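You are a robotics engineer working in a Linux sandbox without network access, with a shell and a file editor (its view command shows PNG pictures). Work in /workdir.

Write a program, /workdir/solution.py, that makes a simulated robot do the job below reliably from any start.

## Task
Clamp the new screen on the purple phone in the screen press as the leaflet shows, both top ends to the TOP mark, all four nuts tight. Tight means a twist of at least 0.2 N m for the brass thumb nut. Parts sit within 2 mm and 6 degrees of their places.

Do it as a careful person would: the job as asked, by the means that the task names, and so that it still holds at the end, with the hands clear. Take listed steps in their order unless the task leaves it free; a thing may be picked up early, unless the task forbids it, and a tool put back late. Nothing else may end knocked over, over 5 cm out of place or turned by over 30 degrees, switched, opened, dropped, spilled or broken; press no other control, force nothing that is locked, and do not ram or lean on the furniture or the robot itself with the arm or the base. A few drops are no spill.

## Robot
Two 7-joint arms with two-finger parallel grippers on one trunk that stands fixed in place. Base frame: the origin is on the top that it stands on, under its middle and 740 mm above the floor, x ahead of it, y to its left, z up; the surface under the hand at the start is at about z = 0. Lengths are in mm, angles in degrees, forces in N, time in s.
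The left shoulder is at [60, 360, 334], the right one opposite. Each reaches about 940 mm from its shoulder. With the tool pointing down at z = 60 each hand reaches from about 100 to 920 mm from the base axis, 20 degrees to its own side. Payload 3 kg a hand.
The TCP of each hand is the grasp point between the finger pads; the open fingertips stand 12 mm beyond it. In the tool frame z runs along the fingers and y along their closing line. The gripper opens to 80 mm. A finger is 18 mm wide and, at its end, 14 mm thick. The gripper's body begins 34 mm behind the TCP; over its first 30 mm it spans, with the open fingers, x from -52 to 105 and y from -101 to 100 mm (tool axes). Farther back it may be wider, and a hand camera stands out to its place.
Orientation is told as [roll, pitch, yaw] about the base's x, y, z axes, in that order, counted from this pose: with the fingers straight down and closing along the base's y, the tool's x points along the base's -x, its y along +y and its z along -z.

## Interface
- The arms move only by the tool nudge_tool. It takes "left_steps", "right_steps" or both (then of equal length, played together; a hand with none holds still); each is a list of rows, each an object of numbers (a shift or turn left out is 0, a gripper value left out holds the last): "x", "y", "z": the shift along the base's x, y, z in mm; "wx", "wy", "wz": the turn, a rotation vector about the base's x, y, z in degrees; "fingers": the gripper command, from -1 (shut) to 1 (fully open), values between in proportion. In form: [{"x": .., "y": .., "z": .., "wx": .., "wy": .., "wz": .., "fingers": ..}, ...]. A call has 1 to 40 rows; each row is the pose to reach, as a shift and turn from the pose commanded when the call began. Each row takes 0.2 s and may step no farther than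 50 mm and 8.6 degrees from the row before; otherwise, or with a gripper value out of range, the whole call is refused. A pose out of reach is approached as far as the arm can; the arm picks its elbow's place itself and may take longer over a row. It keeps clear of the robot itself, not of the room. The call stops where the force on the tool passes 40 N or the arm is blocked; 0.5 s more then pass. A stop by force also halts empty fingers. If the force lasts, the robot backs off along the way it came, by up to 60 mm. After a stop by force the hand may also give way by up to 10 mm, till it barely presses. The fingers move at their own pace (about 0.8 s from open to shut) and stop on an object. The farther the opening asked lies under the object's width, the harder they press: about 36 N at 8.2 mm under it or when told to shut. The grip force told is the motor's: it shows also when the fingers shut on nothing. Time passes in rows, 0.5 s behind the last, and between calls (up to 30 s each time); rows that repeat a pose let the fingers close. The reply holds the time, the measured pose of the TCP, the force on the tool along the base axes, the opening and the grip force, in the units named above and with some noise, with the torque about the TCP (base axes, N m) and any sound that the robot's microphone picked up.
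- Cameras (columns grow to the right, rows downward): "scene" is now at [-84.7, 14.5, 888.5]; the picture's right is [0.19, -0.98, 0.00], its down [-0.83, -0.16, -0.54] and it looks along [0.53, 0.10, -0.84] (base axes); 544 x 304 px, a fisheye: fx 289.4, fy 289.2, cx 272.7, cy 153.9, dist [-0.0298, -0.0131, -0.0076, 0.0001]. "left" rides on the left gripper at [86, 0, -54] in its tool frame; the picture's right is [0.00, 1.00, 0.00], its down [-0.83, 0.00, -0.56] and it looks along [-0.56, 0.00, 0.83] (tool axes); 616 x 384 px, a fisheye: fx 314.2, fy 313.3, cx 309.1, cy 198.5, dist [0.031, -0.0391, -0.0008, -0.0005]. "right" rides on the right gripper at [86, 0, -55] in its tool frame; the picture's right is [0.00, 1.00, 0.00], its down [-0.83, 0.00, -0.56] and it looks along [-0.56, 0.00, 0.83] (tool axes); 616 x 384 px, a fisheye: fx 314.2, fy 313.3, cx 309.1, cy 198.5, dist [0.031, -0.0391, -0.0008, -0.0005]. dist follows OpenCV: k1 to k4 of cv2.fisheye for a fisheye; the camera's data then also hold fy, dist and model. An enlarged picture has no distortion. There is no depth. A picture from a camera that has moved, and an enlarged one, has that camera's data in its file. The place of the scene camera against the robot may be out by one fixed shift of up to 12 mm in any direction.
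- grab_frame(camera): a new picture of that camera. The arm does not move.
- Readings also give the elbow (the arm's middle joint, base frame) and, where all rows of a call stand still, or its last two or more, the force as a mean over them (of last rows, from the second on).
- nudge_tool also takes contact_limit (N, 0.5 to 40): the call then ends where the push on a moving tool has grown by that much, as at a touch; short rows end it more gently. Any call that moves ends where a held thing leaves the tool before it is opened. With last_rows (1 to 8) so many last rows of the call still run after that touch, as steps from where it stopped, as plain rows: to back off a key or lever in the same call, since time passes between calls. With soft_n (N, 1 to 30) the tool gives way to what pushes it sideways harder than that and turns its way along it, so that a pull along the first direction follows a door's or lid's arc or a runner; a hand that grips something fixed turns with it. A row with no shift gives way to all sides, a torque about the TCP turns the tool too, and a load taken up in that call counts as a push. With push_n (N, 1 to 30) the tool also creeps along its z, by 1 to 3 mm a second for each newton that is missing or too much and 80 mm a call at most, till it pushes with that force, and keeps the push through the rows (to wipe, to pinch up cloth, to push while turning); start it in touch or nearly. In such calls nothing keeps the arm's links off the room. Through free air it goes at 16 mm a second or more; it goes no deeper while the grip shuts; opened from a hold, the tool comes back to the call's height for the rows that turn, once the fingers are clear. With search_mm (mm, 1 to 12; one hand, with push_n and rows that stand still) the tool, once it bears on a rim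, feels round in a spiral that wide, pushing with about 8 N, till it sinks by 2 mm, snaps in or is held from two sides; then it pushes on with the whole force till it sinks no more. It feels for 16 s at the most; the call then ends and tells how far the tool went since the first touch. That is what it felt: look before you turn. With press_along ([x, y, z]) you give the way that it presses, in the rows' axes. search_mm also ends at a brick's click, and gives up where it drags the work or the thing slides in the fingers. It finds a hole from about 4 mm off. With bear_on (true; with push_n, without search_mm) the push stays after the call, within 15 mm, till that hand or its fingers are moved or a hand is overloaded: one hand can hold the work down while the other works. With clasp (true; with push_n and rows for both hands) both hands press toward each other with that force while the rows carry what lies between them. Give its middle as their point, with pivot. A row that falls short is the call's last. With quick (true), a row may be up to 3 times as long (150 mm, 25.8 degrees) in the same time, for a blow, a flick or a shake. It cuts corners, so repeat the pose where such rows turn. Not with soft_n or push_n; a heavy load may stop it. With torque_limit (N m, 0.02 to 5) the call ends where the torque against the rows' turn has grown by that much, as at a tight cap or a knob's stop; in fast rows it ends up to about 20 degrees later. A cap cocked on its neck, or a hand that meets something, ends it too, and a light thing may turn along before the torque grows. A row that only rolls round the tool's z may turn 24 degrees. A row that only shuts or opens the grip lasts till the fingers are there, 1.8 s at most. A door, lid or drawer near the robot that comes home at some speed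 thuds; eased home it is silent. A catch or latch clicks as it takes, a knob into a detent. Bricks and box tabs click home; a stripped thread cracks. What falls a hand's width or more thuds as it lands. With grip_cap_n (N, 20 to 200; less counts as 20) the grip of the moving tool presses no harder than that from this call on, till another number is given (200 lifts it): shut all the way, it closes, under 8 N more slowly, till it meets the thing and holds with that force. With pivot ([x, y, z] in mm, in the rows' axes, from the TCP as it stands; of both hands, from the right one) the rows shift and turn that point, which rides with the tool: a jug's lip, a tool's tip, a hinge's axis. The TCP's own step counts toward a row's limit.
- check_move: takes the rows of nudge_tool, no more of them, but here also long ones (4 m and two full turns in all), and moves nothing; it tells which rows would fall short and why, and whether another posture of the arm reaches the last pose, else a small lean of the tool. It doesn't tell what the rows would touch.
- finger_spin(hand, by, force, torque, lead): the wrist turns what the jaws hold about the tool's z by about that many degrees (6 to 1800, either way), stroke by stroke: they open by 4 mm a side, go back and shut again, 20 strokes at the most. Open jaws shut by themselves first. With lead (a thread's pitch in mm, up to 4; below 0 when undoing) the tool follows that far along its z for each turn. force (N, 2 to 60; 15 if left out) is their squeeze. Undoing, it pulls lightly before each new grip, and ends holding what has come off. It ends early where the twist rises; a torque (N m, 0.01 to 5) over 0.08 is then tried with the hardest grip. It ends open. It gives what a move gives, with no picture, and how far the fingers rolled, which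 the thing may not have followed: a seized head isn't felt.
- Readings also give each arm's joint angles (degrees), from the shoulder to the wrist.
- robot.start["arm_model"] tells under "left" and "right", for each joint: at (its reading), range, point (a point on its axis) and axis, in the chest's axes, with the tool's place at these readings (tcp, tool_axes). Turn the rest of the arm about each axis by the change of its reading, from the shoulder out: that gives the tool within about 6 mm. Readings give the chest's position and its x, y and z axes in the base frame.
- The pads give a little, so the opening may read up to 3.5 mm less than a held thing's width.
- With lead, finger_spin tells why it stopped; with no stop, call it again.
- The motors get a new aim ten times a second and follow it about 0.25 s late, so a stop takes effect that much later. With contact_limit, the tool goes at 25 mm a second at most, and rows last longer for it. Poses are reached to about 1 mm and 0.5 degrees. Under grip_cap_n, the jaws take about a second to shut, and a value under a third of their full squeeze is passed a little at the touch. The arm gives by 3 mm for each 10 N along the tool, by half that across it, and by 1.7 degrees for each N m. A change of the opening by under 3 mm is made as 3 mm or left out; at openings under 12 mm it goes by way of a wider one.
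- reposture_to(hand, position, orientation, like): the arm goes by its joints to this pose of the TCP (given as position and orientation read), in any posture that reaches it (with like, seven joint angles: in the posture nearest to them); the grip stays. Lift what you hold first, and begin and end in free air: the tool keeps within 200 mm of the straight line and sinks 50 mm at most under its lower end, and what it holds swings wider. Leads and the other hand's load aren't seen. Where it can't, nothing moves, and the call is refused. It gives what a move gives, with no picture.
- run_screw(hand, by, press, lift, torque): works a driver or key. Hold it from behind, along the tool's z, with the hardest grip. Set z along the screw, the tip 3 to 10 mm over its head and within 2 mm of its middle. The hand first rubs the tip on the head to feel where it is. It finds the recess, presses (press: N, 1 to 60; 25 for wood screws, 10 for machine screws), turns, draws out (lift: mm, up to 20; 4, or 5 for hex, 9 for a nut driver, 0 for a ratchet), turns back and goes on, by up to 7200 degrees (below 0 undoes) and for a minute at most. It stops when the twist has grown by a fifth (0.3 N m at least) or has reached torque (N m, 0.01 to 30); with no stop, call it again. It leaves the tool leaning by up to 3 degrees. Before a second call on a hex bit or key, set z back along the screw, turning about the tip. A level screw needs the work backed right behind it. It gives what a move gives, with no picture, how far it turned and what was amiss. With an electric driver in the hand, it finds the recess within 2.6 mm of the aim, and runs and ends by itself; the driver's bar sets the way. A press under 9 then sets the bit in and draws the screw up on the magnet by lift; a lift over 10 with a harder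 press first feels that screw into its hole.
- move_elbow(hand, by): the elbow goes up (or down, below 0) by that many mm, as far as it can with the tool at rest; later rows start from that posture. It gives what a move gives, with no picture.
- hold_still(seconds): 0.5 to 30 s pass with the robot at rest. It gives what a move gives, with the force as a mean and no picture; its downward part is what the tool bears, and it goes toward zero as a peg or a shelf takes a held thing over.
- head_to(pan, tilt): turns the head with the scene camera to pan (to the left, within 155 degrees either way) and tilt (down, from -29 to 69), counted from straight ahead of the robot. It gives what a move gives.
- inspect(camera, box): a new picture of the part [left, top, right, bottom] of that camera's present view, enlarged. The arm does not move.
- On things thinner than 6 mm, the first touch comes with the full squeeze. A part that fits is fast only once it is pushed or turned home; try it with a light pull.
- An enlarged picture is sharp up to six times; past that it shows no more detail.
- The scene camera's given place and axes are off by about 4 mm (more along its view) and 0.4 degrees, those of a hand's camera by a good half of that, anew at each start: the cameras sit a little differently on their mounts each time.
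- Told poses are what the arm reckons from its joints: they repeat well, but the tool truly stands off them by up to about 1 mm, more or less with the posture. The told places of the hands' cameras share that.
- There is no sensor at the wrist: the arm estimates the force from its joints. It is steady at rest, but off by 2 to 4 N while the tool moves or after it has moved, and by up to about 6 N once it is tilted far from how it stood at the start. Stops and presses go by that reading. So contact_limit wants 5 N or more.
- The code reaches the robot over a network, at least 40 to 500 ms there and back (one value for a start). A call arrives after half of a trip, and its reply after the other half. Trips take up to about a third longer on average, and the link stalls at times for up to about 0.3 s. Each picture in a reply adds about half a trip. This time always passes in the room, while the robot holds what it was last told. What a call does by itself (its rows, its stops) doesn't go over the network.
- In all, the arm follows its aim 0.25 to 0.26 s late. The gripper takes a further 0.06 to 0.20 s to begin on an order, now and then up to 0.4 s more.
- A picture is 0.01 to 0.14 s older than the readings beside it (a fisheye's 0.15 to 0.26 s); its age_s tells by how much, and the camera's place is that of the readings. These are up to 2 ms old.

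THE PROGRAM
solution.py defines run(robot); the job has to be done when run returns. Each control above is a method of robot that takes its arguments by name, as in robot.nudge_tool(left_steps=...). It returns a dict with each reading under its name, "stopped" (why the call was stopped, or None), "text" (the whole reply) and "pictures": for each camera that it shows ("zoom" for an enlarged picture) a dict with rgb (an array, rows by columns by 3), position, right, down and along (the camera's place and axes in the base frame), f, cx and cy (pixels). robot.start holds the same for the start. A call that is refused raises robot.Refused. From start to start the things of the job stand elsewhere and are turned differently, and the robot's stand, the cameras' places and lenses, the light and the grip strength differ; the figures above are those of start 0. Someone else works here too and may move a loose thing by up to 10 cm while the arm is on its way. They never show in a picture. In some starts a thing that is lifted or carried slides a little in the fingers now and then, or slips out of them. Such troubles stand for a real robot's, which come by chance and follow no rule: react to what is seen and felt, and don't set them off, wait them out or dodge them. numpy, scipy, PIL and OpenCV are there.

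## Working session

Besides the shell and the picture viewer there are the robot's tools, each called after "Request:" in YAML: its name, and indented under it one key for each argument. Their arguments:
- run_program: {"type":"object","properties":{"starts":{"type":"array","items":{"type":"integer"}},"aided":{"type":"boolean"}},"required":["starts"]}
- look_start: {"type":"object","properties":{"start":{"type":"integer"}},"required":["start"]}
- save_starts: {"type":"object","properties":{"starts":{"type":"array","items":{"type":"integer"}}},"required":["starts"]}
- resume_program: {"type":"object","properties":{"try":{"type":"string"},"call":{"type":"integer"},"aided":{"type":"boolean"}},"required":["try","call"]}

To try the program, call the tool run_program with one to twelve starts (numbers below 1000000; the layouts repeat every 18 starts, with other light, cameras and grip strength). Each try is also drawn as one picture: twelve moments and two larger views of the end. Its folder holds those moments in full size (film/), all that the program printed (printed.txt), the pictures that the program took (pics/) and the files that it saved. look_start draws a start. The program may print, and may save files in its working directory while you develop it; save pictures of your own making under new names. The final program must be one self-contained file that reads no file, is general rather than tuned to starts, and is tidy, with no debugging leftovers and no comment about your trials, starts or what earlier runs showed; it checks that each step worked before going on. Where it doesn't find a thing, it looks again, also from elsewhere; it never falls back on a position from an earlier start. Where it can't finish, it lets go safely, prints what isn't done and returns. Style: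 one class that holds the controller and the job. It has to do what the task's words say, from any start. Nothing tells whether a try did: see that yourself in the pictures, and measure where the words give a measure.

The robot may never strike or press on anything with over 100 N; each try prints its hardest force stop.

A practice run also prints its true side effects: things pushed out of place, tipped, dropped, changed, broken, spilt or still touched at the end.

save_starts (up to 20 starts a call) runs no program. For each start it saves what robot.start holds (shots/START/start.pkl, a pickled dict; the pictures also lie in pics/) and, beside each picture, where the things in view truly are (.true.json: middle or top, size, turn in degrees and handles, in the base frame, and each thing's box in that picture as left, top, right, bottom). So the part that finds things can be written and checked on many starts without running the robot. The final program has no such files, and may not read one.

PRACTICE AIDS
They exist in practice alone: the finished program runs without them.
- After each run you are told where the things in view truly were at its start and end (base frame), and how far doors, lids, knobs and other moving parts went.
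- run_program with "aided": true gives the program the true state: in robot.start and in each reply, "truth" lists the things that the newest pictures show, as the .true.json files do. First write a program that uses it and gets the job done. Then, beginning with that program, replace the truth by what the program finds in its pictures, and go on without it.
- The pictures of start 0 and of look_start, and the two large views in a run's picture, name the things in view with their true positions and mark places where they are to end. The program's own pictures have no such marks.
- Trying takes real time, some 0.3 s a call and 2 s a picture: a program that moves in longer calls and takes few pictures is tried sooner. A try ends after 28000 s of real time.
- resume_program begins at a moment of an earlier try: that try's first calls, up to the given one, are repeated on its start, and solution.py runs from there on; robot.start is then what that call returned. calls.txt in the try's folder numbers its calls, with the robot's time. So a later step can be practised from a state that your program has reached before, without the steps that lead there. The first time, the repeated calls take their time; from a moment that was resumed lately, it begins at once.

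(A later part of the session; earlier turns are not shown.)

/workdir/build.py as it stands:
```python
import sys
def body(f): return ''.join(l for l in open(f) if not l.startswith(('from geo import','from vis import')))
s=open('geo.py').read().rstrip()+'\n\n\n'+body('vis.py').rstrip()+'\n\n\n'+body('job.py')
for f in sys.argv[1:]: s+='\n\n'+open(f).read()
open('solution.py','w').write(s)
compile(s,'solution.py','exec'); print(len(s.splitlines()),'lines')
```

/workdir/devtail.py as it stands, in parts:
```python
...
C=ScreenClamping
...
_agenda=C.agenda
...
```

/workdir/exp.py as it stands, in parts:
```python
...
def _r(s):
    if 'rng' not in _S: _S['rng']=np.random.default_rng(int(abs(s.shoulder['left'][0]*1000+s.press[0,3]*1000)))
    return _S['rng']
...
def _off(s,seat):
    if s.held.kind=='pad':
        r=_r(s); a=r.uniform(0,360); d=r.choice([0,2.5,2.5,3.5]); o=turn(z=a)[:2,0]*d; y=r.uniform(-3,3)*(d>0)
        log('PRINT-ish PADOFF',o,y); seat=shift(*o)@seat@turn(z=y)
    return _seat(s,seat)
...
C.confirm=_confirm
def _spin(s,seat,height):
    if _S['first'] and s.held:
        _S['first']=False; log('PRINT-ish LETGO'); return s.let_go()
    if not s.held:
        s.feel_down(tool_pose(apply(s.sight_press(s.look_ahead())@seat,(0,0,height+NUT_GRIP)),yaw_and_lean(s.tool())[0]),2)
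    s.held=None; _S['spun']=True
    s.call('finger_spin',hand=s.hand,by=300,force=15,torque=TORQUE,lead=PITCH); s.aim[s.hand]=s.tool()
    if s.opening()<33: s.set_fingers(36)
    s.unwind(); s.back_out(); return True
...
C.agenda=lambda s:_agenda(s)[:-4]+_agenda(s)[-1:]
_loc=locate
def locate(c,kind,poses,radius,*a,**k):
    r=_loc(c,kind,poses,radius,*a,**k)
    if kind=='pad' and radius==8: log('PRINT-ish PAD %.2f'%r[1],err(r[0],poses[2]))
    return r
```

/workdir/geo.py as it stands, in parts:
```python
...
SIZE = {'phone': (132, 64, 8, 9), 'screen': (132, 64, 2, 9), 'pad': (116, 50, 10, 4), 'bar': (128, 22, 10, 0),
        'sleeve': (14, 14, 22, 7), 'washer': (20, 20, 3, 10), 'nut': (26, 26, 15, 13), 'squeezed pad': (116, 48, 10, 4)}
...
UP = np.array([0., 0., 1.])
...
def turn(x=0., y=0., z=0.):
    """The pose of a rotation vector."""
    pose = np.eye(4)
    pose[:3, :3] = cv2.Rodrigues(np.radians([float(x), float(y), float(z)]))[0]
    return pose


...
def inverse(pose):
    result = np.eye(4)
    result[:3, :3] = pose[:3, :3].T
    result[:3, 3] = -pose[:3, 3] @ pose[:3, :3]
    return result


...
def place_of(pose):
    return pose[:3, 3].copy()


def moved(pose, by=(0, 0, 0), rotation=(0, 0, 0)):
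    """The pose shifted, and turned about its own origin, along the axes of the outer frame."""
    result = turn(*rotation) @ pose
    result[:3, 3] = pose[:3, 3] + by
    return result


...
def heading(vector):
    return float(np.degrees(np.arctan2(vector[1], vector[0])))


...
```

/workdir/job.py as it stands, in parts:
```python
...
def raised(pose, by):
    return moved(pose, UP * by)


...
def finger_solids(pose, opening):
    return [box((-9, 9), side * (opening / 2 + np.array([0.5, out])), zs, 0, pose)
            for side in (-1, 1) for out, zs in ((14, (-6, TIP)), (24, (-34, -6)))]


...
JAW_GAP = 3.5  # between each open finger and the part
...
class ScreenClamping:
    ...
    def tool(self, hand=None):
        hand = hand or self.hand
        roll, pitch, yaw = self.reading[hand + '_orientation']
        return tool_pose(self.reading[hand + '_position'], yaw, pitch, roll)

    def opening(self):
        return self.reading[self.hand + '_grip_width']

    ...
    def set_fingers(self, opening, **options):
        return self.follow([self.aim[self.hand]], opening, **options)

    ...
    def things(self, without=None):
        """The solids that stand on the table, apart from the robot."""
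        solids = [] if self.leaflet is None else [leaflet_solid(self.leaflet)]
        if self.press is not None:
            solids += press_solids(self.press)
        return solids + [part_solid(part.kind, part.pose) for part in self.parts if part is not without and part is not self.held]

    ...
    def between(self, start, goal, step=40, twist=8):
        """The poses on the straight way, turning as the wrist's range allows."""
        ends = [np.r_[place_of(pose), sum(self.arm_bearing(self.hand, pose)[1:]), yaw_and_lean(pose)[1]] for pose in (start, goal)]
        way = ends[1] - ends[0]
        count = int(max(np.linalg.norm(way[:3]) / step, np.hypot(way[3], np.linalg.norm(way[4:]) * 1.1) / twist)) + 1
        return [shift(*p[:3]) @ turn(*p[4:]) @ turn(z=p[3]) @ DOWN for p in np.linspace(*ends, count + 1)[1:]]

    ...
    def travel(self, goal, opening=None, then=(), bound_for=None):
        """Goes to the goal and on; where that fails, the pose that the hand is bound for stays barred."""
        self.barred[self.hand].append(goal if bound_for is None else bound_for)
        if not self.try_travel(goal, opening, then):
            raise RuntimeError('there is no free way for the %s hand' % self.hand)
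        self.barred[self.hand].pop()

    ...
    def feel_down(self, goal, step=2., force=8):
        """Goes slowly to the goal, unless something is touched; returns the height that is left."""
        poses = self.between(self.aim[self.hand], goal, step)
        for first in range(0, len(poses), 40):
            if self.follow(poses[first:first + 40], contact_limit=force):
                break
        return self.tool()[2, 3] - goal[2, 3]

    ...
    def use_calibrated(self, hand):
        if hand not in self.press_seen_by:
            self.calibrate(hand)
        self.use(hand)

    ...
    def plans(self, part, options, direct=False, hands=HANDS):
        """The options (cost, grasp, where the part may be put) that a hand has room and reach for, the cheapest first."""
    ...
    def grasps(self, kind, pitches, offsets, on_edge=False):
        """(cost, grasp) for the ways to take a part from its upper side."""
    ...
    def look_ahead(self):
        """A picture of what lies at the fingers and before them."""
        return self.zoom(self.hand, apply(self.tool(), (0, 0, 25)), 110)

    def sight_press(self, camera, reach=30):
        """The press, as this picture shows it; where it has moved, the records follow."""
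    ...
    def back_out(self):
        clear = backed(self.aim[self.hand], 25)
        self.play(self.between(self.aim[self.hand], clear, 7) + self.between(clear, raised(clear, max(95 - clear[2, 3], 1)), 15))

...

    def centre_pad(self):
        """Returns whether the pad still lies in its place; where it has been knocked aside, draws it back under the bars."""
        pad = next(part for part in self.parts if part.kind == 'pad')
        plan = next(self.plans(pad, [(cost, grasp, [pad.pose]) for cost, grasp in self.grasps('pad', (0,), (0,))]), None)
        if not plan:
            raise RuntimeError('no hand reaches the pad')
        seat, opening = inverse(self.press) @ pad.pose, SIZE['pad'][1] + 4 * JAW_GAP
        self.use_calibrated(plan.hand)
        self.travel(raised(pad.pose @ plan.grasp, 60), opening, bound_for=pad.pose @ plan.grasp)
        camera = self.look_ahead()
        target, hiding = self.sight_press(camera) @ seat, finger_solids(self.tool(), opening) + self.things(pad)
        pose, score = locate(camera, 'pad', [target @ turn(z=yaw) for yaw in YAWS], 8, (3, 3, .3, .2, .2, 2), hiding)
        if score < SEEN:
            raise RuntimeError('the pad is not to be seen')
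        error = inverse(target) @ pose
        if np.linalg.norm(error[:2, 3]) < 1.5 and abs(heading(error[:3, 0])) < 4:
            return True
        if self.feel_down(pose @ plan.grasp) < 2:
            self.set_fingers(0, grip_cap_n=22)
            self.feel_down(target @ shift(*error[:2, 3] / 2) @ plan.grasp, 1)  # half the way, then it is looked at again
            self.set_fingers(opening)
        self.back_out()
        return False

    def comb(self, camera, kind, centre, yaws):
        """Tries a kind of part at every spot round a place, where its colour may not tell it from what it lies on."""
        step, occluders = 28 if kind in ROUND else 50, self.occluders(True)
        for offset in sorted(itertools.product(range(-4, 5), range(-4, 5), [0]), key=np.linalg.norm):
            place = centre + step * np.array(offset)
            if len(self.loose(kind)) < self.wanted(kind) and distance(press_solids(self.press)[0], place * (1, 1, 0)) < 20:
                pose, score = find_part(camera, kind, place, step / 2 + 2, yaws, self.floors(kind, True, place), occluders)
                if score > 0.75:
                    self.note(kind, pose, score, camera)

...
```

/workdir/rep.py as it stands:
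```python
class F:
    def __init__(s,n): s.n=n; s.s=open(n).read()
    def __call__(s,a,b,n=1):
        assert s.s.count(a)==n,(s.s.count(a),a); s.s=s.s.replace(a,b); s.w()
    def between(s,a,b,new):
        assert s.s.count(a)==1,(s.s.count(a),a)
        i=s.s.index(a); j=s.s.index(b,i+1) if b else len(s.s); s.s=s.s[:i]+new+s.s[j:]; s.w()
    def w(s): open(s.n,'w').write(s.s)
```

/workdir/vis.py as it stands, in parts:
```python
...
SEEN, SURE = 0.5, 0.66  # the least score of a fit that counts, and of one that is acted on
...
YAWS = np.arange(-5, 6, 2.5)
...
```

Request:
run_program:
  starts: [702,721,740,762,781,800,819,843]
  aided: true

```text
start 702: the program ran to its end; ended at 788 s after 507 calls; force stops 0; side effects: none; picture: runs/033_start702/film.png
truly, at the start (base frame, mm): purple phone body middle [273.0, 220.0, 14.0], turned -88.0 degrees; replacement screen middle [358.0, 220.0, 11.0], turned -92.0 degrees; yellow pressure pad middle [452.0, 258.0, 8.0], turned -113.0 degrees; red clamp bar middle [123.0, -22.0, 5.0], turned -178.0 degrees; red clamp bar middle [303.0, -220.0, 8.0], turned -88.0 degrees; white stop sleeve middle [487.0, 81.0, 14.0], turned -26.0 degrees; thick washer middle [268.0, -280.0, 12.0], turned -90.0 degrees; white stop sleeve middle [494.0, 129.0, 14.0], turned -91.0 degrees; thick washer middle [268.0, -325.0, 12.0], turned -90.0 degrees; white stop sleeve middle [470.0, 34.0, 14.0], turned 81.0 degrees; thick washer middle [328.0, -280.0, 12.0], turned -90.0 degrees; white stop sleeve middle [418.0, -2.0, 14.0], turned -176.0 degrees; thick washer middle [328.0, -325.0, 12.0], turned -90.0 degrees; brass thumb nut middle [355.0, -149.0, 11.0], turned 3.0 degrees; brass thumb nut middle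 [493.0, -113.0, 11.0], turned 77.0 degrees; brass thumb nut middle [383.0, -360.0, 9.0], turned 103.0 degrees
truly, at the end (base frame, mm): purple phone body middle [313.0, -14.0, 21.0], turned -90.0 degrees; replacement screen middle [313.0, -15.0, 26.0], turned -90.0 degrees; yellow pressure pad middle [313.0, -14.0, 32.0], turned -90.0 degrees; red clamp bar middle [313.0, 23.0, 42.0], turned -90.0 degrees; red clamp bar middle [314.0, -53.0, 42.0], turned -90.0 degrees; white stop sleeve middle [262.0, 23.0, 26.0], turned -37.0 degrees; thick washer middle [262.0, 23.0, 49.0], turned -81.0 degrees; white stop sleeve middle [366.0, -53.0, 26.0], turned -121.0 degrees; thick washer middle [365.0, -53.0, 49.0], turned -123.0 degrees; white stop sleeve middle [366.0, 23.0, 26.0], turned 60.0 degrees; thick washer middle [261.0, -53.0, 49.0], turned -83.0 degrees; white stop sleeve middle [261.0, -53.0, 26.0], turned 177.0 degrees; thick washer middle [366.0, 23.0, 49.0], turned -98.0 degrees; brass thumb nut middle [261.0, -53.0, 63.0], turned 64.0 degrees; brass thumb nut middle [261.0, 23.0, 63.0], turned 142.0 degrees; brass thumb nut middle [365.0, -53.0, 63.0], turned 172.0 degrees
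The screen is clamped and all four nuts are tight.
calls {'calls': 507, 'pics': 126} cpu 63 real 1893

start 721: the program ran to its end; ended at 985 s after 653 calls; force stops 0; side effects: none; picture: runs/033_start721/film.png
truly, at the start (base frame, mm): purple phone body middle [223.0, 170.0, 14.0], turned -88.0 degrees; replacement screen middle [308.0, 170.0, 11.0], turned -92.0 degrees; yellow pressure pad middle [424.0, 240.0, 8.0], turned -146.0 degrees; red clamp bar middle [220.0, -206.0, 8.0], turned -104.0 degrees; red clamp bar middle [253.0, -270.0, 8.0], turned -88.0 degrees; white stop sleeve middle [427.0, -1.0, 14.0], turned 175.0 degrees; thick washer middle [218.0, -330.0, 12.0], turned -90.0 degrees; white stop sleeve middle [428.0, -180.0, 14.0], turned -32.0 degrees; thick washer middle [218.0, -375.0, 12.0], turned -90.0 degrees; white stop sleeve middle [365.0, -71.0, 14.0], turned 89.0 degrees; thick washer middle [278.0, -330.0, 12.0], turned -90.0 degrees; white stop sleeve middle [444.0, 26.0, 14.0], turned 1.0 degrees; thick washer middle [278.0, -375.0, 12.0], turned -90.0 degrees; brass thumb nut middle [441.0, -257.0, 11.0], turned 58.0 degrees; brass thumb nut middle [377.0, -152.0, 11.0], turned 72.0 degrees; brass thumb nut middle [349.0, -307.0, 11.0], turned 10.0 degrees
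truly, at the end (base frame, mm): purple phone body middle [263.0, -65.0, 21.0], turned -90.0 degrees; replacement screen middle [263.0, -65.0, 26.0], turned -90.0 degrees; yellow pressure pad middle [264.0, -64.0, 32.0], turned -90.0 degrees; red clamp bar middle [263.0, -27.0, 42.0], turned -90.0 degrees; red clamp bar middle [263.0, -103.0, 42.0], turned -90.0 degrees; white stop sleeve middle [315.0, -27.0, 26.0], turned 159.0 degrees; thick washer middle [210.0, -27.0, 49.0], turned -98.0 degrees; white stop sleeve middle [211.0, -27.0, 26.0], turned -18.0 degrees; thick washer middle [314.0, -103.0, 49.0], turned -99.0 degrees; white stop sleeve middle [315.0, -102.0, 26.0], turned 108.0 degrees; thick washer middle [211.0, -102.0, 49.0], turned -96.0 degrees; white stop sleeve middle [211.0, -102.0, 26.0], turned -39.0 degrees; thick washer middle [315.0, -27.0, 49.0], turned -76.0 degrees; brass thumb nut middle [211.0, -27.0, 63.0], turned 112.0 degrees; brass thumb nut middle [211.0, -103.0, 63.0], turned 130.0 degrees; brass thumb nut middle [315.0, -27.0, 63.0], turned 82.0 degrees
The screen is clamped and all four nuts are tight.
calls {'calls': 653, 'pics': 146} cpu 75 real 2490

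start 740: the program ran to its end; ended at 919 s after 559 calls; force stops 1, the hardest at 40 N; side effects: none; picture: runs/033_start740/film.png
truly, at the start (base frame, mm): purple phone body middle [223.0, 270.0, 14.0], turned -88.0 degrees; replacement screen middle [308.0, 270.0, 11.0], turned -92.0 degrees; yellow pressure pad middle [423.0, 330.0, 8.0], turned 86.0 degrees; red clamp bar middle [253.0, -115.0, 8.0], turned -90.0 degrees; red clamp bar middle [134.0, -183.0, 7.0], turned -64.0 degrees; white stop sleeve middle [390.0, 23.0, 14.0], turned 180.0 degrees; thick washer middle [218.0, -230.0, 12.0], turned -90.0 degrees; white stop sleeve middle [442.0, 154.0, 14.0], turned 49.0 degrees; thick washer middle [218.0, -275.0, 12.0], turned -90.0 degrees; white stop sleeve middle [382.0, 78.0, 14.0], turned 132.0 degrees; thick washer middle [278.0, -230.0, 12.0], turned -90.0 degrees; white stop sleeve middle [468.0, 251.0, 7.0], turned -82.0 degrees; thick washer middle [278.0, -275.0, 12.0], turned -90.0 degrees; brass thumb nut middle [366.0, -103.0, 11.0], turned 48.0 degrees; brass thumb nut middle [440.0, -78.0, 11.0], turned -89.0 degrees; brass thumb nut middle [330.0, -269.0, 11.0], turned 160.0 degrees
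truly, at the end (base frame, mm): purple phone body middle [263.0, 35.0, 21.0], turned -90.0 degrees; replacement screen middle [263.0, 35.0, 26.0], turned -90.0 degrees; yellow pressure pad middle [262.0, 36.0, 32.0], turned 90.0 degrees; red clamp bar middle [264.0, 73.0, 42.0], turned -90.0 degrees; red clamp bar middle [263.0, -3.0, 42.0], turned -90.0 degrees; white stop sleeve middle [315.0, 73.0, 26.0], turned -87.0 degrees; thick washer middle [315.0, 73.0, 49.0], turned -107.0 degrees; white stop sleeve middle [211.0, -3.0, 26.0], turned 36.0 degrees; thick washer middle [211.0, 74.0, 49.0], turned -112.0 degrees; white stop sleeve middle [211.0, 73.0, 26.0], turned -154.0 degrees; thick washer middle [212.0, -3.0, 49.0], turned -75.0 degrees; white stop sleeve middle [315.0, -2.0, 26.0], turned -48.0 degrees; thick washer middle [315.0, -3.0, 49.0], turned 61.0 degrees; brass thumb nut middle [211.0, 73.0, 63.0], turned 113.0 degrees; brass thumb nut middle [315.0, -3.0, 63.0], turned -37.0 degrees; brass thumb nut middle [315.0, 73.0, 63.0], turned -128.0 degrees
The screen is clamped and all four nuts are tight.
calls {'calls': 559, 'pics': 125} cpu 122 real 2253

start 762: the program ran to its end; ended at 1241 s after 622 calls; force stops 0; side effects: none; picture: runs/033_start762/film.png
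truly, at the start (base frame, mm): purple phone body middle [273.0, 220.0, 14.0], turned -88.0 degrees; replacement screen middle [358.0, 220.0, 11.0], turned -92.0 degrees; yellow pressure pad middle [476.0, 292.0, 8.0], turned -21.0 degrees; red clamp bar middle [116.0, -109.0, 5.0], turned 177.0 degrees; red clamp bar middle [281.0, -190.0, 8.0], turned 115.0 degrees; white stop sleeve middle [482.0, 21.0, 14.0], turned -65.0 degrees; thick washer middle [268.0, -280.0, 12.0], turned -90.0 degrees; white stop sleeve middle [473.0, -46.0, 14.0], turned 31.0 degrees; thick washer middle [268.0, -325.0, 12.0], turned -90.0 degrees; white stop sleeve middle [354.0, 103.0, 14.0], turned 75.0 degrees; thick washer middle [328.0, -280.0, 12.0], turned -90.0 degrees; white stop sleeve middle [484.0, 121.0, 14.0], turned -97.0 degrees; thick washer middle [328.0, -325.0, 12.0], turned -90.0 degrees; brass thumb nut middle [494.0, 82.0, 11.0], turned -5.0 degrees; brass thumb nut middle [429.0, -131.0, 11.0], turned 15.0 degrees; brass thumb nut middle [457.0, -262.0, 11.0], turned -164.0 degrees
truly, at the end (base frame, mm): purple phone body middle [313.0, -14.0, 21.0], turned -90.0 degrees; replacement screen middle [312.0, -15.0, 26.0], turned -90.0 degrees; yellow pressure pad middle [316.0, -15.0, 32.0], turned -90.0 degrees; red clamp bar middle [313.0, 23.0, 42.0], turned 90.0 degrees; red clamp bar middle [313.0, -53.0, 42.0], turned 90.0 degrees; white stop sleeve middle [365.0, 23.0, 26.0], turned -70.0 degrees; thick washer middle [260.0, 23.0, 49.0], turned -111.0 degrees; white stop sleeve middle [261.0, -53.0, 26.0], turned -11.0 degrees; thick washer middle [365.0, -53.0, 49.0], turned -79.0 degrees; white stop sleeve middle [261.0, 23.0, 26.0], turned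 -25.0 degrees; thick washer middle [261.0, -53.0, 49.0], turned -92.0 degrees; white stop sleeve middle [365.0, -52.0, 26.0], turned -65.0 degrees; thick washer middle [365.0, 23.0, 49.0], turned -99.0 degrees; brass thumb nut middle [365.0, 23.0, 64.0], turned -14.0 degrees; brass thumb nut middle [261.0, 23.0, 63.0], turned 112.0 degrees; brass thumb nut middle [365.0, -53.0, 63.0], turned -113.0 degrees
Not done: centre the pad (1)
calls {'calls': 622, 'pics': 131} cpu 63 real 2736

start 781: the program ran to its end; ended at 796 s after 529 calls; force stops 0; side effects: none; picture: runs/033_start781/film.png
truly, at the start (base frame, mm): purple phone body middle [273.0, 170.0, 14.0], turned -88.0 degrees; replacement screen middle [358.0, 170.0, 11.0], turned -92.0 degrees; yellow pressure pad middle [430.0, 266.0, 8.0], turned -89.0 degrees; red clamp bar middle [163.0, -197.0, 5.0], turned -136.0 degrees; red clamp bar middle [303.0, -270.0, 8.0], turned -88.0 degrees; white stop sleeve middle [439.0, -72.0, 14.0], turned -105.0 degrees; thick washer middle [268.0, -330.0, 12.0], turned -90.0 degrees; white stop sleeve middle [461.0, 63.0, 14.0], turned 118.0 degrees; thick washer middle [268.0, -375.0, 12.0], turned -90.0 degrees; white stop sleeve middle [406.0, -188.0, 14.0], turned -151.0 degrees; thick washer middle [328.0, -330.0, 12.0], turned -90.0 degrees; white stop sleeve middle [473.0, -176.0, 14.0], turned -114.0 degrees; thick washer middle [328.0, -375.0, 12.0], turned -90.0 degrees; brass thumb nut middle [486.0, -229.0, 11.0], turned -126.0 degrees; brass thumb nut middle [428.0, -267.0, 11.0], turned -90.0 degrees; brass thumb nut middle [502.0, -414.0, 8.0], turned 6.0 degrees
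truly, at the end (base frame, mm): purple phone body middle [313.0, -65.0, 21.0], turned -90.0 degrees; replacement screen middle [313.0, -65.0, 26.0], turned -90.0 degrees; yellow pressure pad middle [312.0, -66.0, 32.0], turned -90.0 degrees; red clamp bar middle [313.0, -27.0, 42.0], turned 90.0 degrees; red clamp bar middle [313.0, -103.0, 42.0], turned -90.0 degrees; white stop sleeve middle [365.0, -103.0, 26.0], turned 174.0 degrees; thick washer middle [365.0, -27.0, 49.0], turned -98.0 degrees; white stop sleeve middle [365.0, -27.0, 26.0], turned 106.0 degrees; thick washer middle [260.0, -27.0, 49.0], turned -69.0 degrees; white stop sleeve middle [261.0, -27.0, 26.0], turned -137.0 degrees; thick washer middle [261.0, -103.0, 49.0], turned -84.0 degrees; white stop sleeve middle [261.0, -104.0, 26.0], turned -121.0 degrees; thick washer middle [365.0, -103.0, 49.0], turned -77.0 degrees; brass thumb nut middle [261.0, -103.0, 63.0], turned -73.0 degrees; brass thumb nut middle [365.0, -27.0, 63.0], turned -38.0 degrees; brass thumb nut middle [261.0, -27.0, 63.0], turned 82.0 degrees
The screen is clamped and all four nuts are tight.
calls {'calls': 529, 'pics': 127} cpu 67 real 2128

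start 800: the program ran to its end; ended at 907 s after 540 calls; force stops 0; side effects: none; picture: runs/033_start800/film.png
truly, at the start (base frame, mm): purple phone body middle [273.0, 270.0, 14.0], turned -88.0 degrees; replacement screen middle [358.0, 270.0, 11.0], turned -92.0 degrees; yellow pressure pad middle [443.0, 270.0, 8.0], turned -87.0 degrees; red clamp bar middle [303.0, -115.0, 8.0], turned -90.0 degrees; red clamp bar middle [103.0, -105.0, 5.0], turned 177.0 degrees; white stop sleeve middle [482.0, 132.0, 14.0], turned -18.0 degrees; thick washer middle [268.0, -230.0, 12.0], turned -90.0 degrees; white stop sleeve middle [435.0, 97.0, 14.0], turned 14.0 degrees; thick washer middle [268.0, -275.0, 12.0], turned -90.0 degrees; white stop sleeve middle [481.0, 64.0, 14.0], turned 127.0 degrees; thick washer middle [328.0, -230.0, 12.0], turned -90.0 degrees; white stop sleeve middle [418.0, -51.0, 14.0], turned 149.0 degrees; thick washer middle [328.0, -275.0, 12.0], turned -90.0 degrees; brass thumb nut middle [409.0, -92.0, 11.0], turned -15.0 degrees; brass thumb nut middle [462.0, -121.0, 11.0], turned -76.0 degrees; brass thumb nut middle [469.0, -262.0, 11.0], turned -16.0 degrees
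truly, at the end (base frame, mm): purple phone body middle [313.0, 36.0, 21.0], turned -90.0 degrees; replacement screen middle [313.0, 35.0, 26.0], turned -90.0 degrees; yellow pressure pad middle [313.0, 34.0, 32.0], turned -90.0 degrees; red clamp bar middle [314.0, -2.0, 42.0], turned -90.0 degrees; red clamp bar middle [312.0, 73.0, 42.0], turned -90.0 degrees; white stop sleeve middle [261.0, 73.0, 26.0], turned -11.0 degrees; thick washer middle [261.0, -3.0, 49.0], turned -82.0 degrees; white stop sleeve middle [261.0, -3.0, 26.0], turned -49.0 degrees; thick washer middle [365.0, 74.0, 49.0], turned -109.0 degrees; white stop sleeve middle [365.0, 73.0, 26.0], turned 112.0 degrees; thick washer middle [365.0, -3.0, 49.0], turned -91.0 degrees; white stop sleeve middle [365.0, -3.0, 26.0], turned 148.0 degrees; thick washer middle [261.0, 73.0, 49.0], turned -86.0 degrees; brass thumb nut middle [261.0, -3.0, 63.0], turned 40.0 degrees; brass thumb nut middle [261.0, 73.0, 63.0], turned -37.0 degrees; brass thumb nut middle [365.0, -3.0, 63.0], turned 38.0 degrees
The screen is clamped and all four nuts are tight.
calls {'calls': 540, 'pics': 132} cpu 83 real 2214

start 819: the program ran to its end; ended at 917 s after 543 calls; force stops 0; side effects: none; picture: runs/033_start819/film.png
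truly, at the start (base frame, mm): purple phone body middle [273.0, 170.0, 14.0], turned -88.0 degrees; replacement screen middle [358.0, 170.0, 11.0], turned -92.0 degrees; yellow pressure pad middle [475.0, 257.0, 8.0], turned -162.0 degrees; red clamp bar middle [303.0, -215.0, 8.0], turned -90.0 degrees; red clamp bar middle [232.0, -273.0, 8.0], turned -86.0 degrees; white stop sleeve middle [496.0, -156.0, 14.0], turned 95.0 degrees; thick washer middle [268.0, -330.0, 12.0], turned -90.0 degrees; white stop sleeve middle [489.0, -217.0, 14.0], turned -55.0 degrees; thick washer middle [268.0, -375.0, 12.0], turned -90.0 degrees; white stop sleeve middle [474.0, 48.0, 14.0], turned 52.0 degrees; thick washer middle [328.0, -330.0, 12.0], turned -90.0 degrees; white stop sleeve middle [396.0, 80.0, 14.0], turned 99.0 degrees; thick washer middle [328.0, -375.0, 12.0], turned -90.0 degrees; brass thumb nut middle [436.0, -118.0, 11.0], turned 133.0 degrees; brass thumb nut middle [370.0, -265.0, 11.0], turned 89.0 degrees; brass thumb nut middle [507.0, -408.0, 8.0], turned 106.0 degrees
truly, at the end (base frame, mm): purple phone body middle [313.0, -65.0, 21.0], turned -90.0 degrees; replacement screen middle [313.0, -65.0, 26.0], turned -90.0 degrees; yellow pressure pad middle [312.0, -64.0, 32.0], turned -90.0 degrees; red clamp bar middle [314.0, -103.0, 42.0], turned -90.0 degrees; red clamp bar middle [313.0, -27.0, 42.0], turned -90.0 degrees; white stop sleeve middle [364.0, -27.0, 26.0], turned 102.0 degrees; thick washer middle [261.0, -103.0, 49.0], turned -94.0 degrees; white stop sleeve middle [260.0, -27.0, 26.0], turned -68.0 degrees; thick washer middle [365.0, -103.0, 49.0], turned -82.0 degrees; white stop sleeve middle [365.0, -104.0, 26.0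], turned 46.0 degrees; thick washer middle [261.0, -27.0, 49.0], turned -116.0 degrees; white stop sleeve middle [261.0, -103.0, 26.0], turned 113.0 degrees; thick washer middle [365.0, -27.0, 49.0], turned -71.0 degrees; brass thumb nut middle [365.0, -27.0, 63.0], turned -173.0 degrees; brass thumb nut middle [261.0, -103.0, 63.0], turned 150.0 degrees; brass thumb nut middle [261.0, -27.0, 63.0], turned -172.0 degrees
The screen is clamped and all four nuts are tight.
calls {'calls': 543, 'pics': 132} cpu 78 real 2100

start 843: the program ran to its end; ended at 743 s after 484 calls; force stops 0; side effects: none; picture: runs/033_start843/film.png
truly, at the start (base frame, mm): purple phone body middle [273.0, 220.0, 14.0], turned -88.0 degrees; replacement screen middle [358.0, 220.0, 11.0], turned -92.0 degrees; yellow pressure pad middle [468.0, 310.0, 8.0], turned -90.0 degrees; red clamp bar middle [303.0, -165.0, 8.0], turned -90.0 degrees; red clamp bar middle [212.0, -10.0, 7.0], turned -6.0 degrees; white stop sleeve middle [464.0, -179.0, 14.0], turned -172.0 degrees; thick washer middle [268.0, -280.0, 12.0], turned -90.0 degrees; white stop sleeve middle [469.0, -146.0, 14.0], turned -27.0 degrees; thick washer middle [268.0, -325.0, 12.0], turned -90.0 degrees; thick washer middle [328.0, -280.0, 12.0], turned -90.0 degrees; white stop sleeve middle [433.0, 182.0, 14.0], turned 164.0 degrees; thick washer middle [328.0, -325.0, 12.0], turned -90.0 degrees; brass thumb nut middle [479.0, -105.0, 11.0], turned 9.0 degrees; brass thumb nut middle [398.0, -215.0, 11.0], turned 101.0 degrees; brass thumb nut middle [491.0, -304.0, 11.0], turned 103.0 degrees; brass thumb nut middle [442.0, -352.0, 11.0], turned 75.0 degrees
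truly, at the end (base frame, mm): purple phone body middle [312.0, -15.0, 21.0], turned -90.0 degrees; replacement screen middle [313.0, -15.0, 26.0], turned -90.0 degrees; yellow pressure pad middle [313.0, -15.0, 32.0], turned -90.0 degrees; red clamp bar middle [313.0, -54.0, 42.0], turned -90.0 degrees; red clamp bar middle [312.0, 22.0, 42.0], turned -90.0 degrees; white stop sleeve middle [261.0, 22.0, 26.0], turned 143.0 degrees; thick washer middle [261.0, 23.0, 49.0], turned -88.0 degrees; white stop sleeve middle [365.0, -53.0, 26.0], turned -73.0 degrees; thick washer middle [364.0, -54.0, 49.0], turned -105.0 degrees; white stop sleeve middle [365.0, 22.0, 26.0], turned 111.0 degrees; thick washer middle [260.0, -53.0, 49.0], turned -101.0 degrees; white stop sleeve middle [261.0, -53.0, 26.0], turned 133.0 degrees; thick washer middle [365.0, 22.0, 49.0], turned -71.0 degrees; brass thumb nut middle [261.0, -53.0, 63.0], turned 63.0 degrees; brass thumb nut middle [365.0, 23.0, 63.0], turned 172.0 degrees; brass thumb nut middle [261.0, 23.0, 63.0], turned 159.0 degrees
The screen is clamped and all four nuts are tight.
calls {'calls': 484, 'pics': 112} cpu 64 real 1883
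```

```bash
cd /workdir && for s in 702 721 740 762 781 800 819 843; do echo "== $s"; grep "^PRINT" runs/033_start$s/log.txt | grep -v "calls\|clamped" | sed 's/PRINT-ish //; s/PRINT //; s/  */ /g' | cut -c1-62 | uniq -c | sed 's/^ *1 //' | head -14 | tr '\n' ';'; echo; done; n=$(grep -n "===== centre" runs/033_start762/log.txt | cut -d: -f1); grep -n "" runs/033_start762/log.txt | sed -n "$n,$((n+36))p" | grep -v "inspect\|reposture" | cut -c1-230
```

```text
== 702
PADOFF [ 0. -0.] -0.0;LETGO;BLIND 2;a nut is not to be seen on its stud;PAD 0.92 d[-0.29 0.95 0.01] r[-0.02 -0. 0.02];
== 721
PADOFF [2.02 1.47] -0.49859243911834117;LETGO;the nut has moved;the nut is not where it was;BLIND 2;a nut is not to be seen on its stud;PAD 0.88 d[ 2.13 -1.74 -0.02] r[-0.01 0. -0.41];PAD 0.91 d[ 2.33 -0.6 -0.03] r[-0.02 0. 0.28];PAD 0.93 d[ 2.51 -0.19 -0. ] r[-0.01 0. 0.49];PAD 0.93 d[ 2.22 0.35 -0.01] r[-0.01 0. -0.01];PAD 0.94 d[ 2.51 -0.06 -0.03] r[-0.01 0. 0.23];PAD 0.93 d[ 2.08 0.49 -0.01] r[-0.01 0. 0.33];PAD 0.94 d[ 2.19 -0.05 0.01] r[-0.01 0. -0.3 ];PAD 0.94 d[ 1.98 -0.36 -0.01] r[-0.02 0. 0.47];
== 740
PADOFF [-1.96 -1.55] -2.127346505713131;the bar has moved;the bar is not where it was;a move was stopped in row 12 (left hand): the held thing left ;LETGO;BLIND 1;a nut is not to be seen on its stud;PAD 0.93 d[-1.85 2.09 -0.01] r[ 0.03 0. -1.65];PAD 0.93 d[-0.61 0.58 0. ] r[ 0.02 -0. -0.24];
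== 762
PADOFF [-1.73 -1.8 ] 2.8301286663205927;LETGO;BLIND 1;a nut is not to be seen on its stud;PAD 0.93 d[-1.45 1.49 -0.03] r[-0.01 0. 2.58];PAD 0.92 d[ 0.88 1.35 -0.02] r[-0.01 0. 0.63];PAD 0.94 d[ 2.18 0.35 -0.02] r[-0.02 0. -0.03];PAD 0.96 d[ 1.88 0.57 -0.03] r[-0.01 0. 0.24];PAD 0.94 d[ 1.71 0.52 -0.02] r[-0.01 0. -0. ];PAD 0.94 d[ 1.65 -0.52 -0.01] r[-0.02 0. -0.08];PAD 0.94 d[ 2.28 -0.48 -0.01] r[-0.02 0. -0.13];PAD 0.95 d[ 2.03 -0.69 -0.02] r[-0.02 0. -0.48];PAD 0.90 d[ 2.24 -0.14 -0.03] r[-0.02 0.01 0.07];PAD 0.95 d[ 2.75 -0.19 -0.03] r[-0.02 0. -0.26];
== 781
PADOFF [ 2.48 -0.35] -0.07575461012123474;LETGO;BLIND 2;a nut is not to be seen on its stud;PAD 0.85 d[-0.09 -3. 0.01] r[-0.05 -0. -0.24];PAD 0.76 d[-0.97 0.7 -0.02] r[-0.02 0. 0.51];
== 800
PADOFF [ 2.45 -0.5 ] -1.3044969063530516;the sleeve has moved;the sleeve is not where it was;LETGO;BLIND 2;a nut is not to be seen on its stud;PAD 0.89 d[ 0.25 -2.38 0.07] r[ 0.01 -0. -1.65];PAD 0.88 d[-0.41 -1.23 0.07] r[0.02 0. 0.13];
== 819
PADOFF [-0.18 -3.5 ] -2.3104111399867593;a move was stopped in row 5 (left hand): the held thing left t;LETGO;BLIND 2;a nut is not to be seen on its stud;PAD 0.94 d[-3.11 0.62 -0.04] r[-0.01 0. -2.41];PAD 0.98 d[-1.16 0.61 -0.01] r[-0.01 -0. -0.25];
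== 843
PADOFF [ 0. -0.] 0.0;LETGO;BLIND 1;a nut is not to be seen on its stud;PAD 0.86 d[ 0.44 -0.24 -0. ] r[-0.01 0. 0.34];
681:===== centre_pad [] call 450
686:   #456 t876 nudge_tool l  p[313.2, -15.5, 100.8] o[-0.1, -0.1, -90.2] F[2.0, 1.4, 0.9] w63.8 g0 el[116, 230, 628] q7=-42 q4=146 q3=-21
688:  fit sight_press press 0.90 d[-0.54  0.01  0.19] r[-0.07  0.03 -0.17]
689:PRESS d[-0.54  0.01  0.19] r[-0.07  0.03 -0.17]
690:PRINT-ish PAD 0.93 d[-1.45  1.49 -0.03] r[-0.01  0.    2.58]
691:   #458 t884 nudge_tool l {'contact_limit': 8} p[312.4, -13.5, 40.7] o[-0.2, 0.0, -88.2] F[1.9, -0.8, 0.4] w63.8 g0 el[130, 180, 597] q7=-49 q4=144 q3=-15
692:FELT d[ 0.04 -0.03 -0.27] r[ 0.08  0.17 -0.17]
693:   #459 t886 nudge_tool l {'grip_cap_n': 22} p[312.3, -13.7, 40.8] o[-0.2, -0.1, -88.2] F[1.8, -0.7, 0.4] w48.1 g21 el[130, 180, 597] q7=-49 q4=144 q3=-15
694:   #460 t887 nudge_tool l {'contact_limit': 8} p[313.1, -13.8, 40.5] o[-0.3, -0.1, -90.6] F[2.0, 0.1, 0.7] w48.1 g21 el[132, 180, 597] q7=-51 q4=144 q3=-15
695:FELT d[ 0.01  0.41 -0.49] r[-0.03  0.27  0.01]
696:   #461 t888 nudge_tool l  p[313.2, -13.7, 40.5] o[0.2, -0.1, -90.5] F[2.2, 0.9, 1.2] w64.1 g0 el[130, 180, 597] q7=-50 q4=144 q3=-15
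697:   #462 t891 nudge_tool l  p[313.1, -13.6, 94.9] o[0.3, -0.1, -90.5] F[2.7, 1.1, 0.2] w64.1 g0 el[115, 225, 626] q7=-43 q4=147 q3=-22
698:   #464 t893 nudge_tool l  p[313.1, -16.2, 101.0] o[-0.2, 0.0, -90.0] F[2.7, 2.8, 0.6] w64.1 g0 el[115, 229, 628] q7=-42 q4=146 q3=-22
700:  fit sight_press press 0.88 d[-0.55  0.26  0.19] r[-0.07  0.05 -0.09]
701:PRESS d[-0.55  0.26  0.19] r[-0.07  0.05 -0.09]
702:PRINT-ish PAD 0.92 d[ 0.88  1.35 -0.02] r[-0.01  0.    0.63]
703:   #466 t901 nudge_tool l {'contact_limit': 8} p[315.0, -13.1, 40.8] o[-0.3, 0.0, -89.9] F[3.5, 1.9, 0.7] w64.1 g0 el[131, 180, 597] q7=-51 q4=144 q3=-16
704:FELT d[ 0.31  0.26 -0.17] r[0.08 0.25 0.  ]
705:   #467 t903 nudge_tool l {'grip_cap_n': 22} p[314.8, -13.3, 40.9] o[-0.3, -0.1, -90.0] F[3.5, 1.9, 0.8] w48.1 g20 el[130, 180, 597] q7=-51 q4=144 q3=-15
706:   #468 t904 nudge_tool l {'contact_limit': 8} p[314.6, -14.4, 41.0] o[-0.3, -0.1, -90.5] F[3.7, 2.3, 0.7] w48.1 g21 el[131, 179, 597] q7=-51 q4=144 q3=-15
707:FELT d[ 0.35 -0.37  0.01] r[-0.03  0.25  0.04]
708:   #469 t906 nudge_tool l  p[314.5, -14.4, 40.9] o[-0.3, -0.1, -90.5] F[3.6, 2.2, 0.6] w64.1 g0 el[131, 179, 597] q7=-51 q4=144 q3=-15
709:   #470 t909 nudge_tool l  p[314.3, -14.4, 95.1] o[-0.2, 0.0, -90.5] F[2.3, 0.8, 0.7] w64.1 g0 el[116, 224, 626] q7=-44 q4=146 q3=-22
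710:   #472 t911 nudge_tool l  p[313.2, -16.2, 100.7] o[-0.2, -0.1, -90.4] F[3.3, 3.1, -0.8] w64.1 g0 el[114, 229, 628] q7=-43 q4=146 q3=-22
712:  fit sight_press press 0.92 d[-0.6   0.15  0.07] r[-0.07  0.03 -0.14]
713:PRESS d[-0.6   0.15  0.07] r[-0.07  0.03 -0.14]
714:PRINT-ish PAD 0.94 d[ 2.18  0.35 -0.02] r[-0.02  0.   -0.03]
715:   #474 t919 nudge_tool l {'contact_limit': 8} p[316.6, -14.5, 40.4] o[-0.3, -0.1, -90.4] F[3.6, 2.6, 0.5] w64.1 g0 el[130, 178, 596] q7=-52 q4=144 q3=-16
716:FELT d[ 0.67 -0.04 -0.44] r[-0.01  0.27  0.21]
717:   #475 t921 nudge_tool l {'grip_cap_n': 22} p[316.5, -14.5, 40.4] o[-0.3, -0.1, -90.5] F[3.6, 2.6, 0.6] w47.8 g22 el[130, 178, 596] q7=-52 q4=144 q3=-16
```

```bash
cd /workdir && python - <<'E'
from rep import F
f=F('job.py')
f.between("    def centre_pad(self):","    def comb(self",'''    def sight_pad(self, pad, grasp):
        """Where the pad lies under the bars and where it belongs, as seen from just above it."""
        seat = inverse(self.press) @ pad.pose
        self.travel(raised(pad.pose @ grasp, 60), SIZE['pad'][1] + 4 * JAW_GAP, bound_for=pad.pose @ grasp)
        camera = self.look_ahead()
        target, hiding = self.sight_press(camera) @ seat, finger_solids(self.tool(), self.opening()) + self.things(pad)
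        pose, score = locate(camera, 'pad', [target @ turn(z=yaw) for yaw in YAWS], 8, (3, 3, .3, .2, .2, 2), hiding)
        if score < SEEN:
            raise RuntimeError('the pad is not to be seen')
        return pose, target

    def centre_pad(self):
        """Draws the pad back if it has been knocked aside; returns whether it lies in its place."""
        pad, left_at = next(part for part in self.parts if part.kind == 'pad'), None
        plan = next(self.plans(pad, [(cost, grasp, [pad.pose]) for cost, grasp in self.grasps('pad', (0,), (0,))]), None)
        if not plan:
            raise RuntimeError('no hand reaches the pad')
        self.use_calibrated(plan.hand)
        for _ in range(5):
            pose, target = self.sight_pad(pad, plan.grasp)
            error = inverse(target) @ pose
            if np.linalg.norm(error[:2, 3]) < (1.5 if left_at is None else 1.1) and abs(heading(error[:3, 0])) < 4:
                return True
            hold = pose @ plan.grasp if left_at is None else left_at  # the fingers have centred it where they let go
            if self.feel_down(hold) > 2:
                raise RuntimeError('a finger met something beside the pad')
            self.set_fingers(0, grip_cap_n=22)
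            self.feel_down(moved(hold, place_of(target - pose) * (1, 1, 0), -UP * heading(error[:3, 0])), 1)
            left_at = moved(self.aim[self.hand], place_of(self.tool() - self.aim[self.hand]) * (1, 1, 0))
            self.set_fingers(SIZE['pad'][1] + 4 * JAW_GAP)
            self.back_out()
        return False

''')
s=open('exp.py').read(); open('exp_nut.py','w').write(s)
i=s.index('def _spin'); j=s.index('_loc=locate')
s=s[:i]+"""def _hand(s): s.use_calibrated(_r(s).choice(['left','left','right']).item()); return True
C.agenda=lambda s:_agenda(s)[:4]+[('hand',functools.update_wrapper(lambda:_hand(s),_hand))]+_agenda(s)[-1:]
"""+s[j:]
s=s.replace("[0,2.5,2.5,3.5]","[2,2.5,3.5]")
open('exp.py','w').write(s)
E
grep -n "def moved" -A5 geo.py; python build.py devtail.py exp.py
```

```text
74:def moved(pose, by=(0, 0, 0), rotation=(0, 0, 0)):
75-    """The pose shifted, and turned about its own origin, along the axes of the outer frame."""
76-    result = turn(*rotation) @ pose
77-    result[:3, 3] = pose[:3, 3] + by
78-    return result
79-
2062 lines
```

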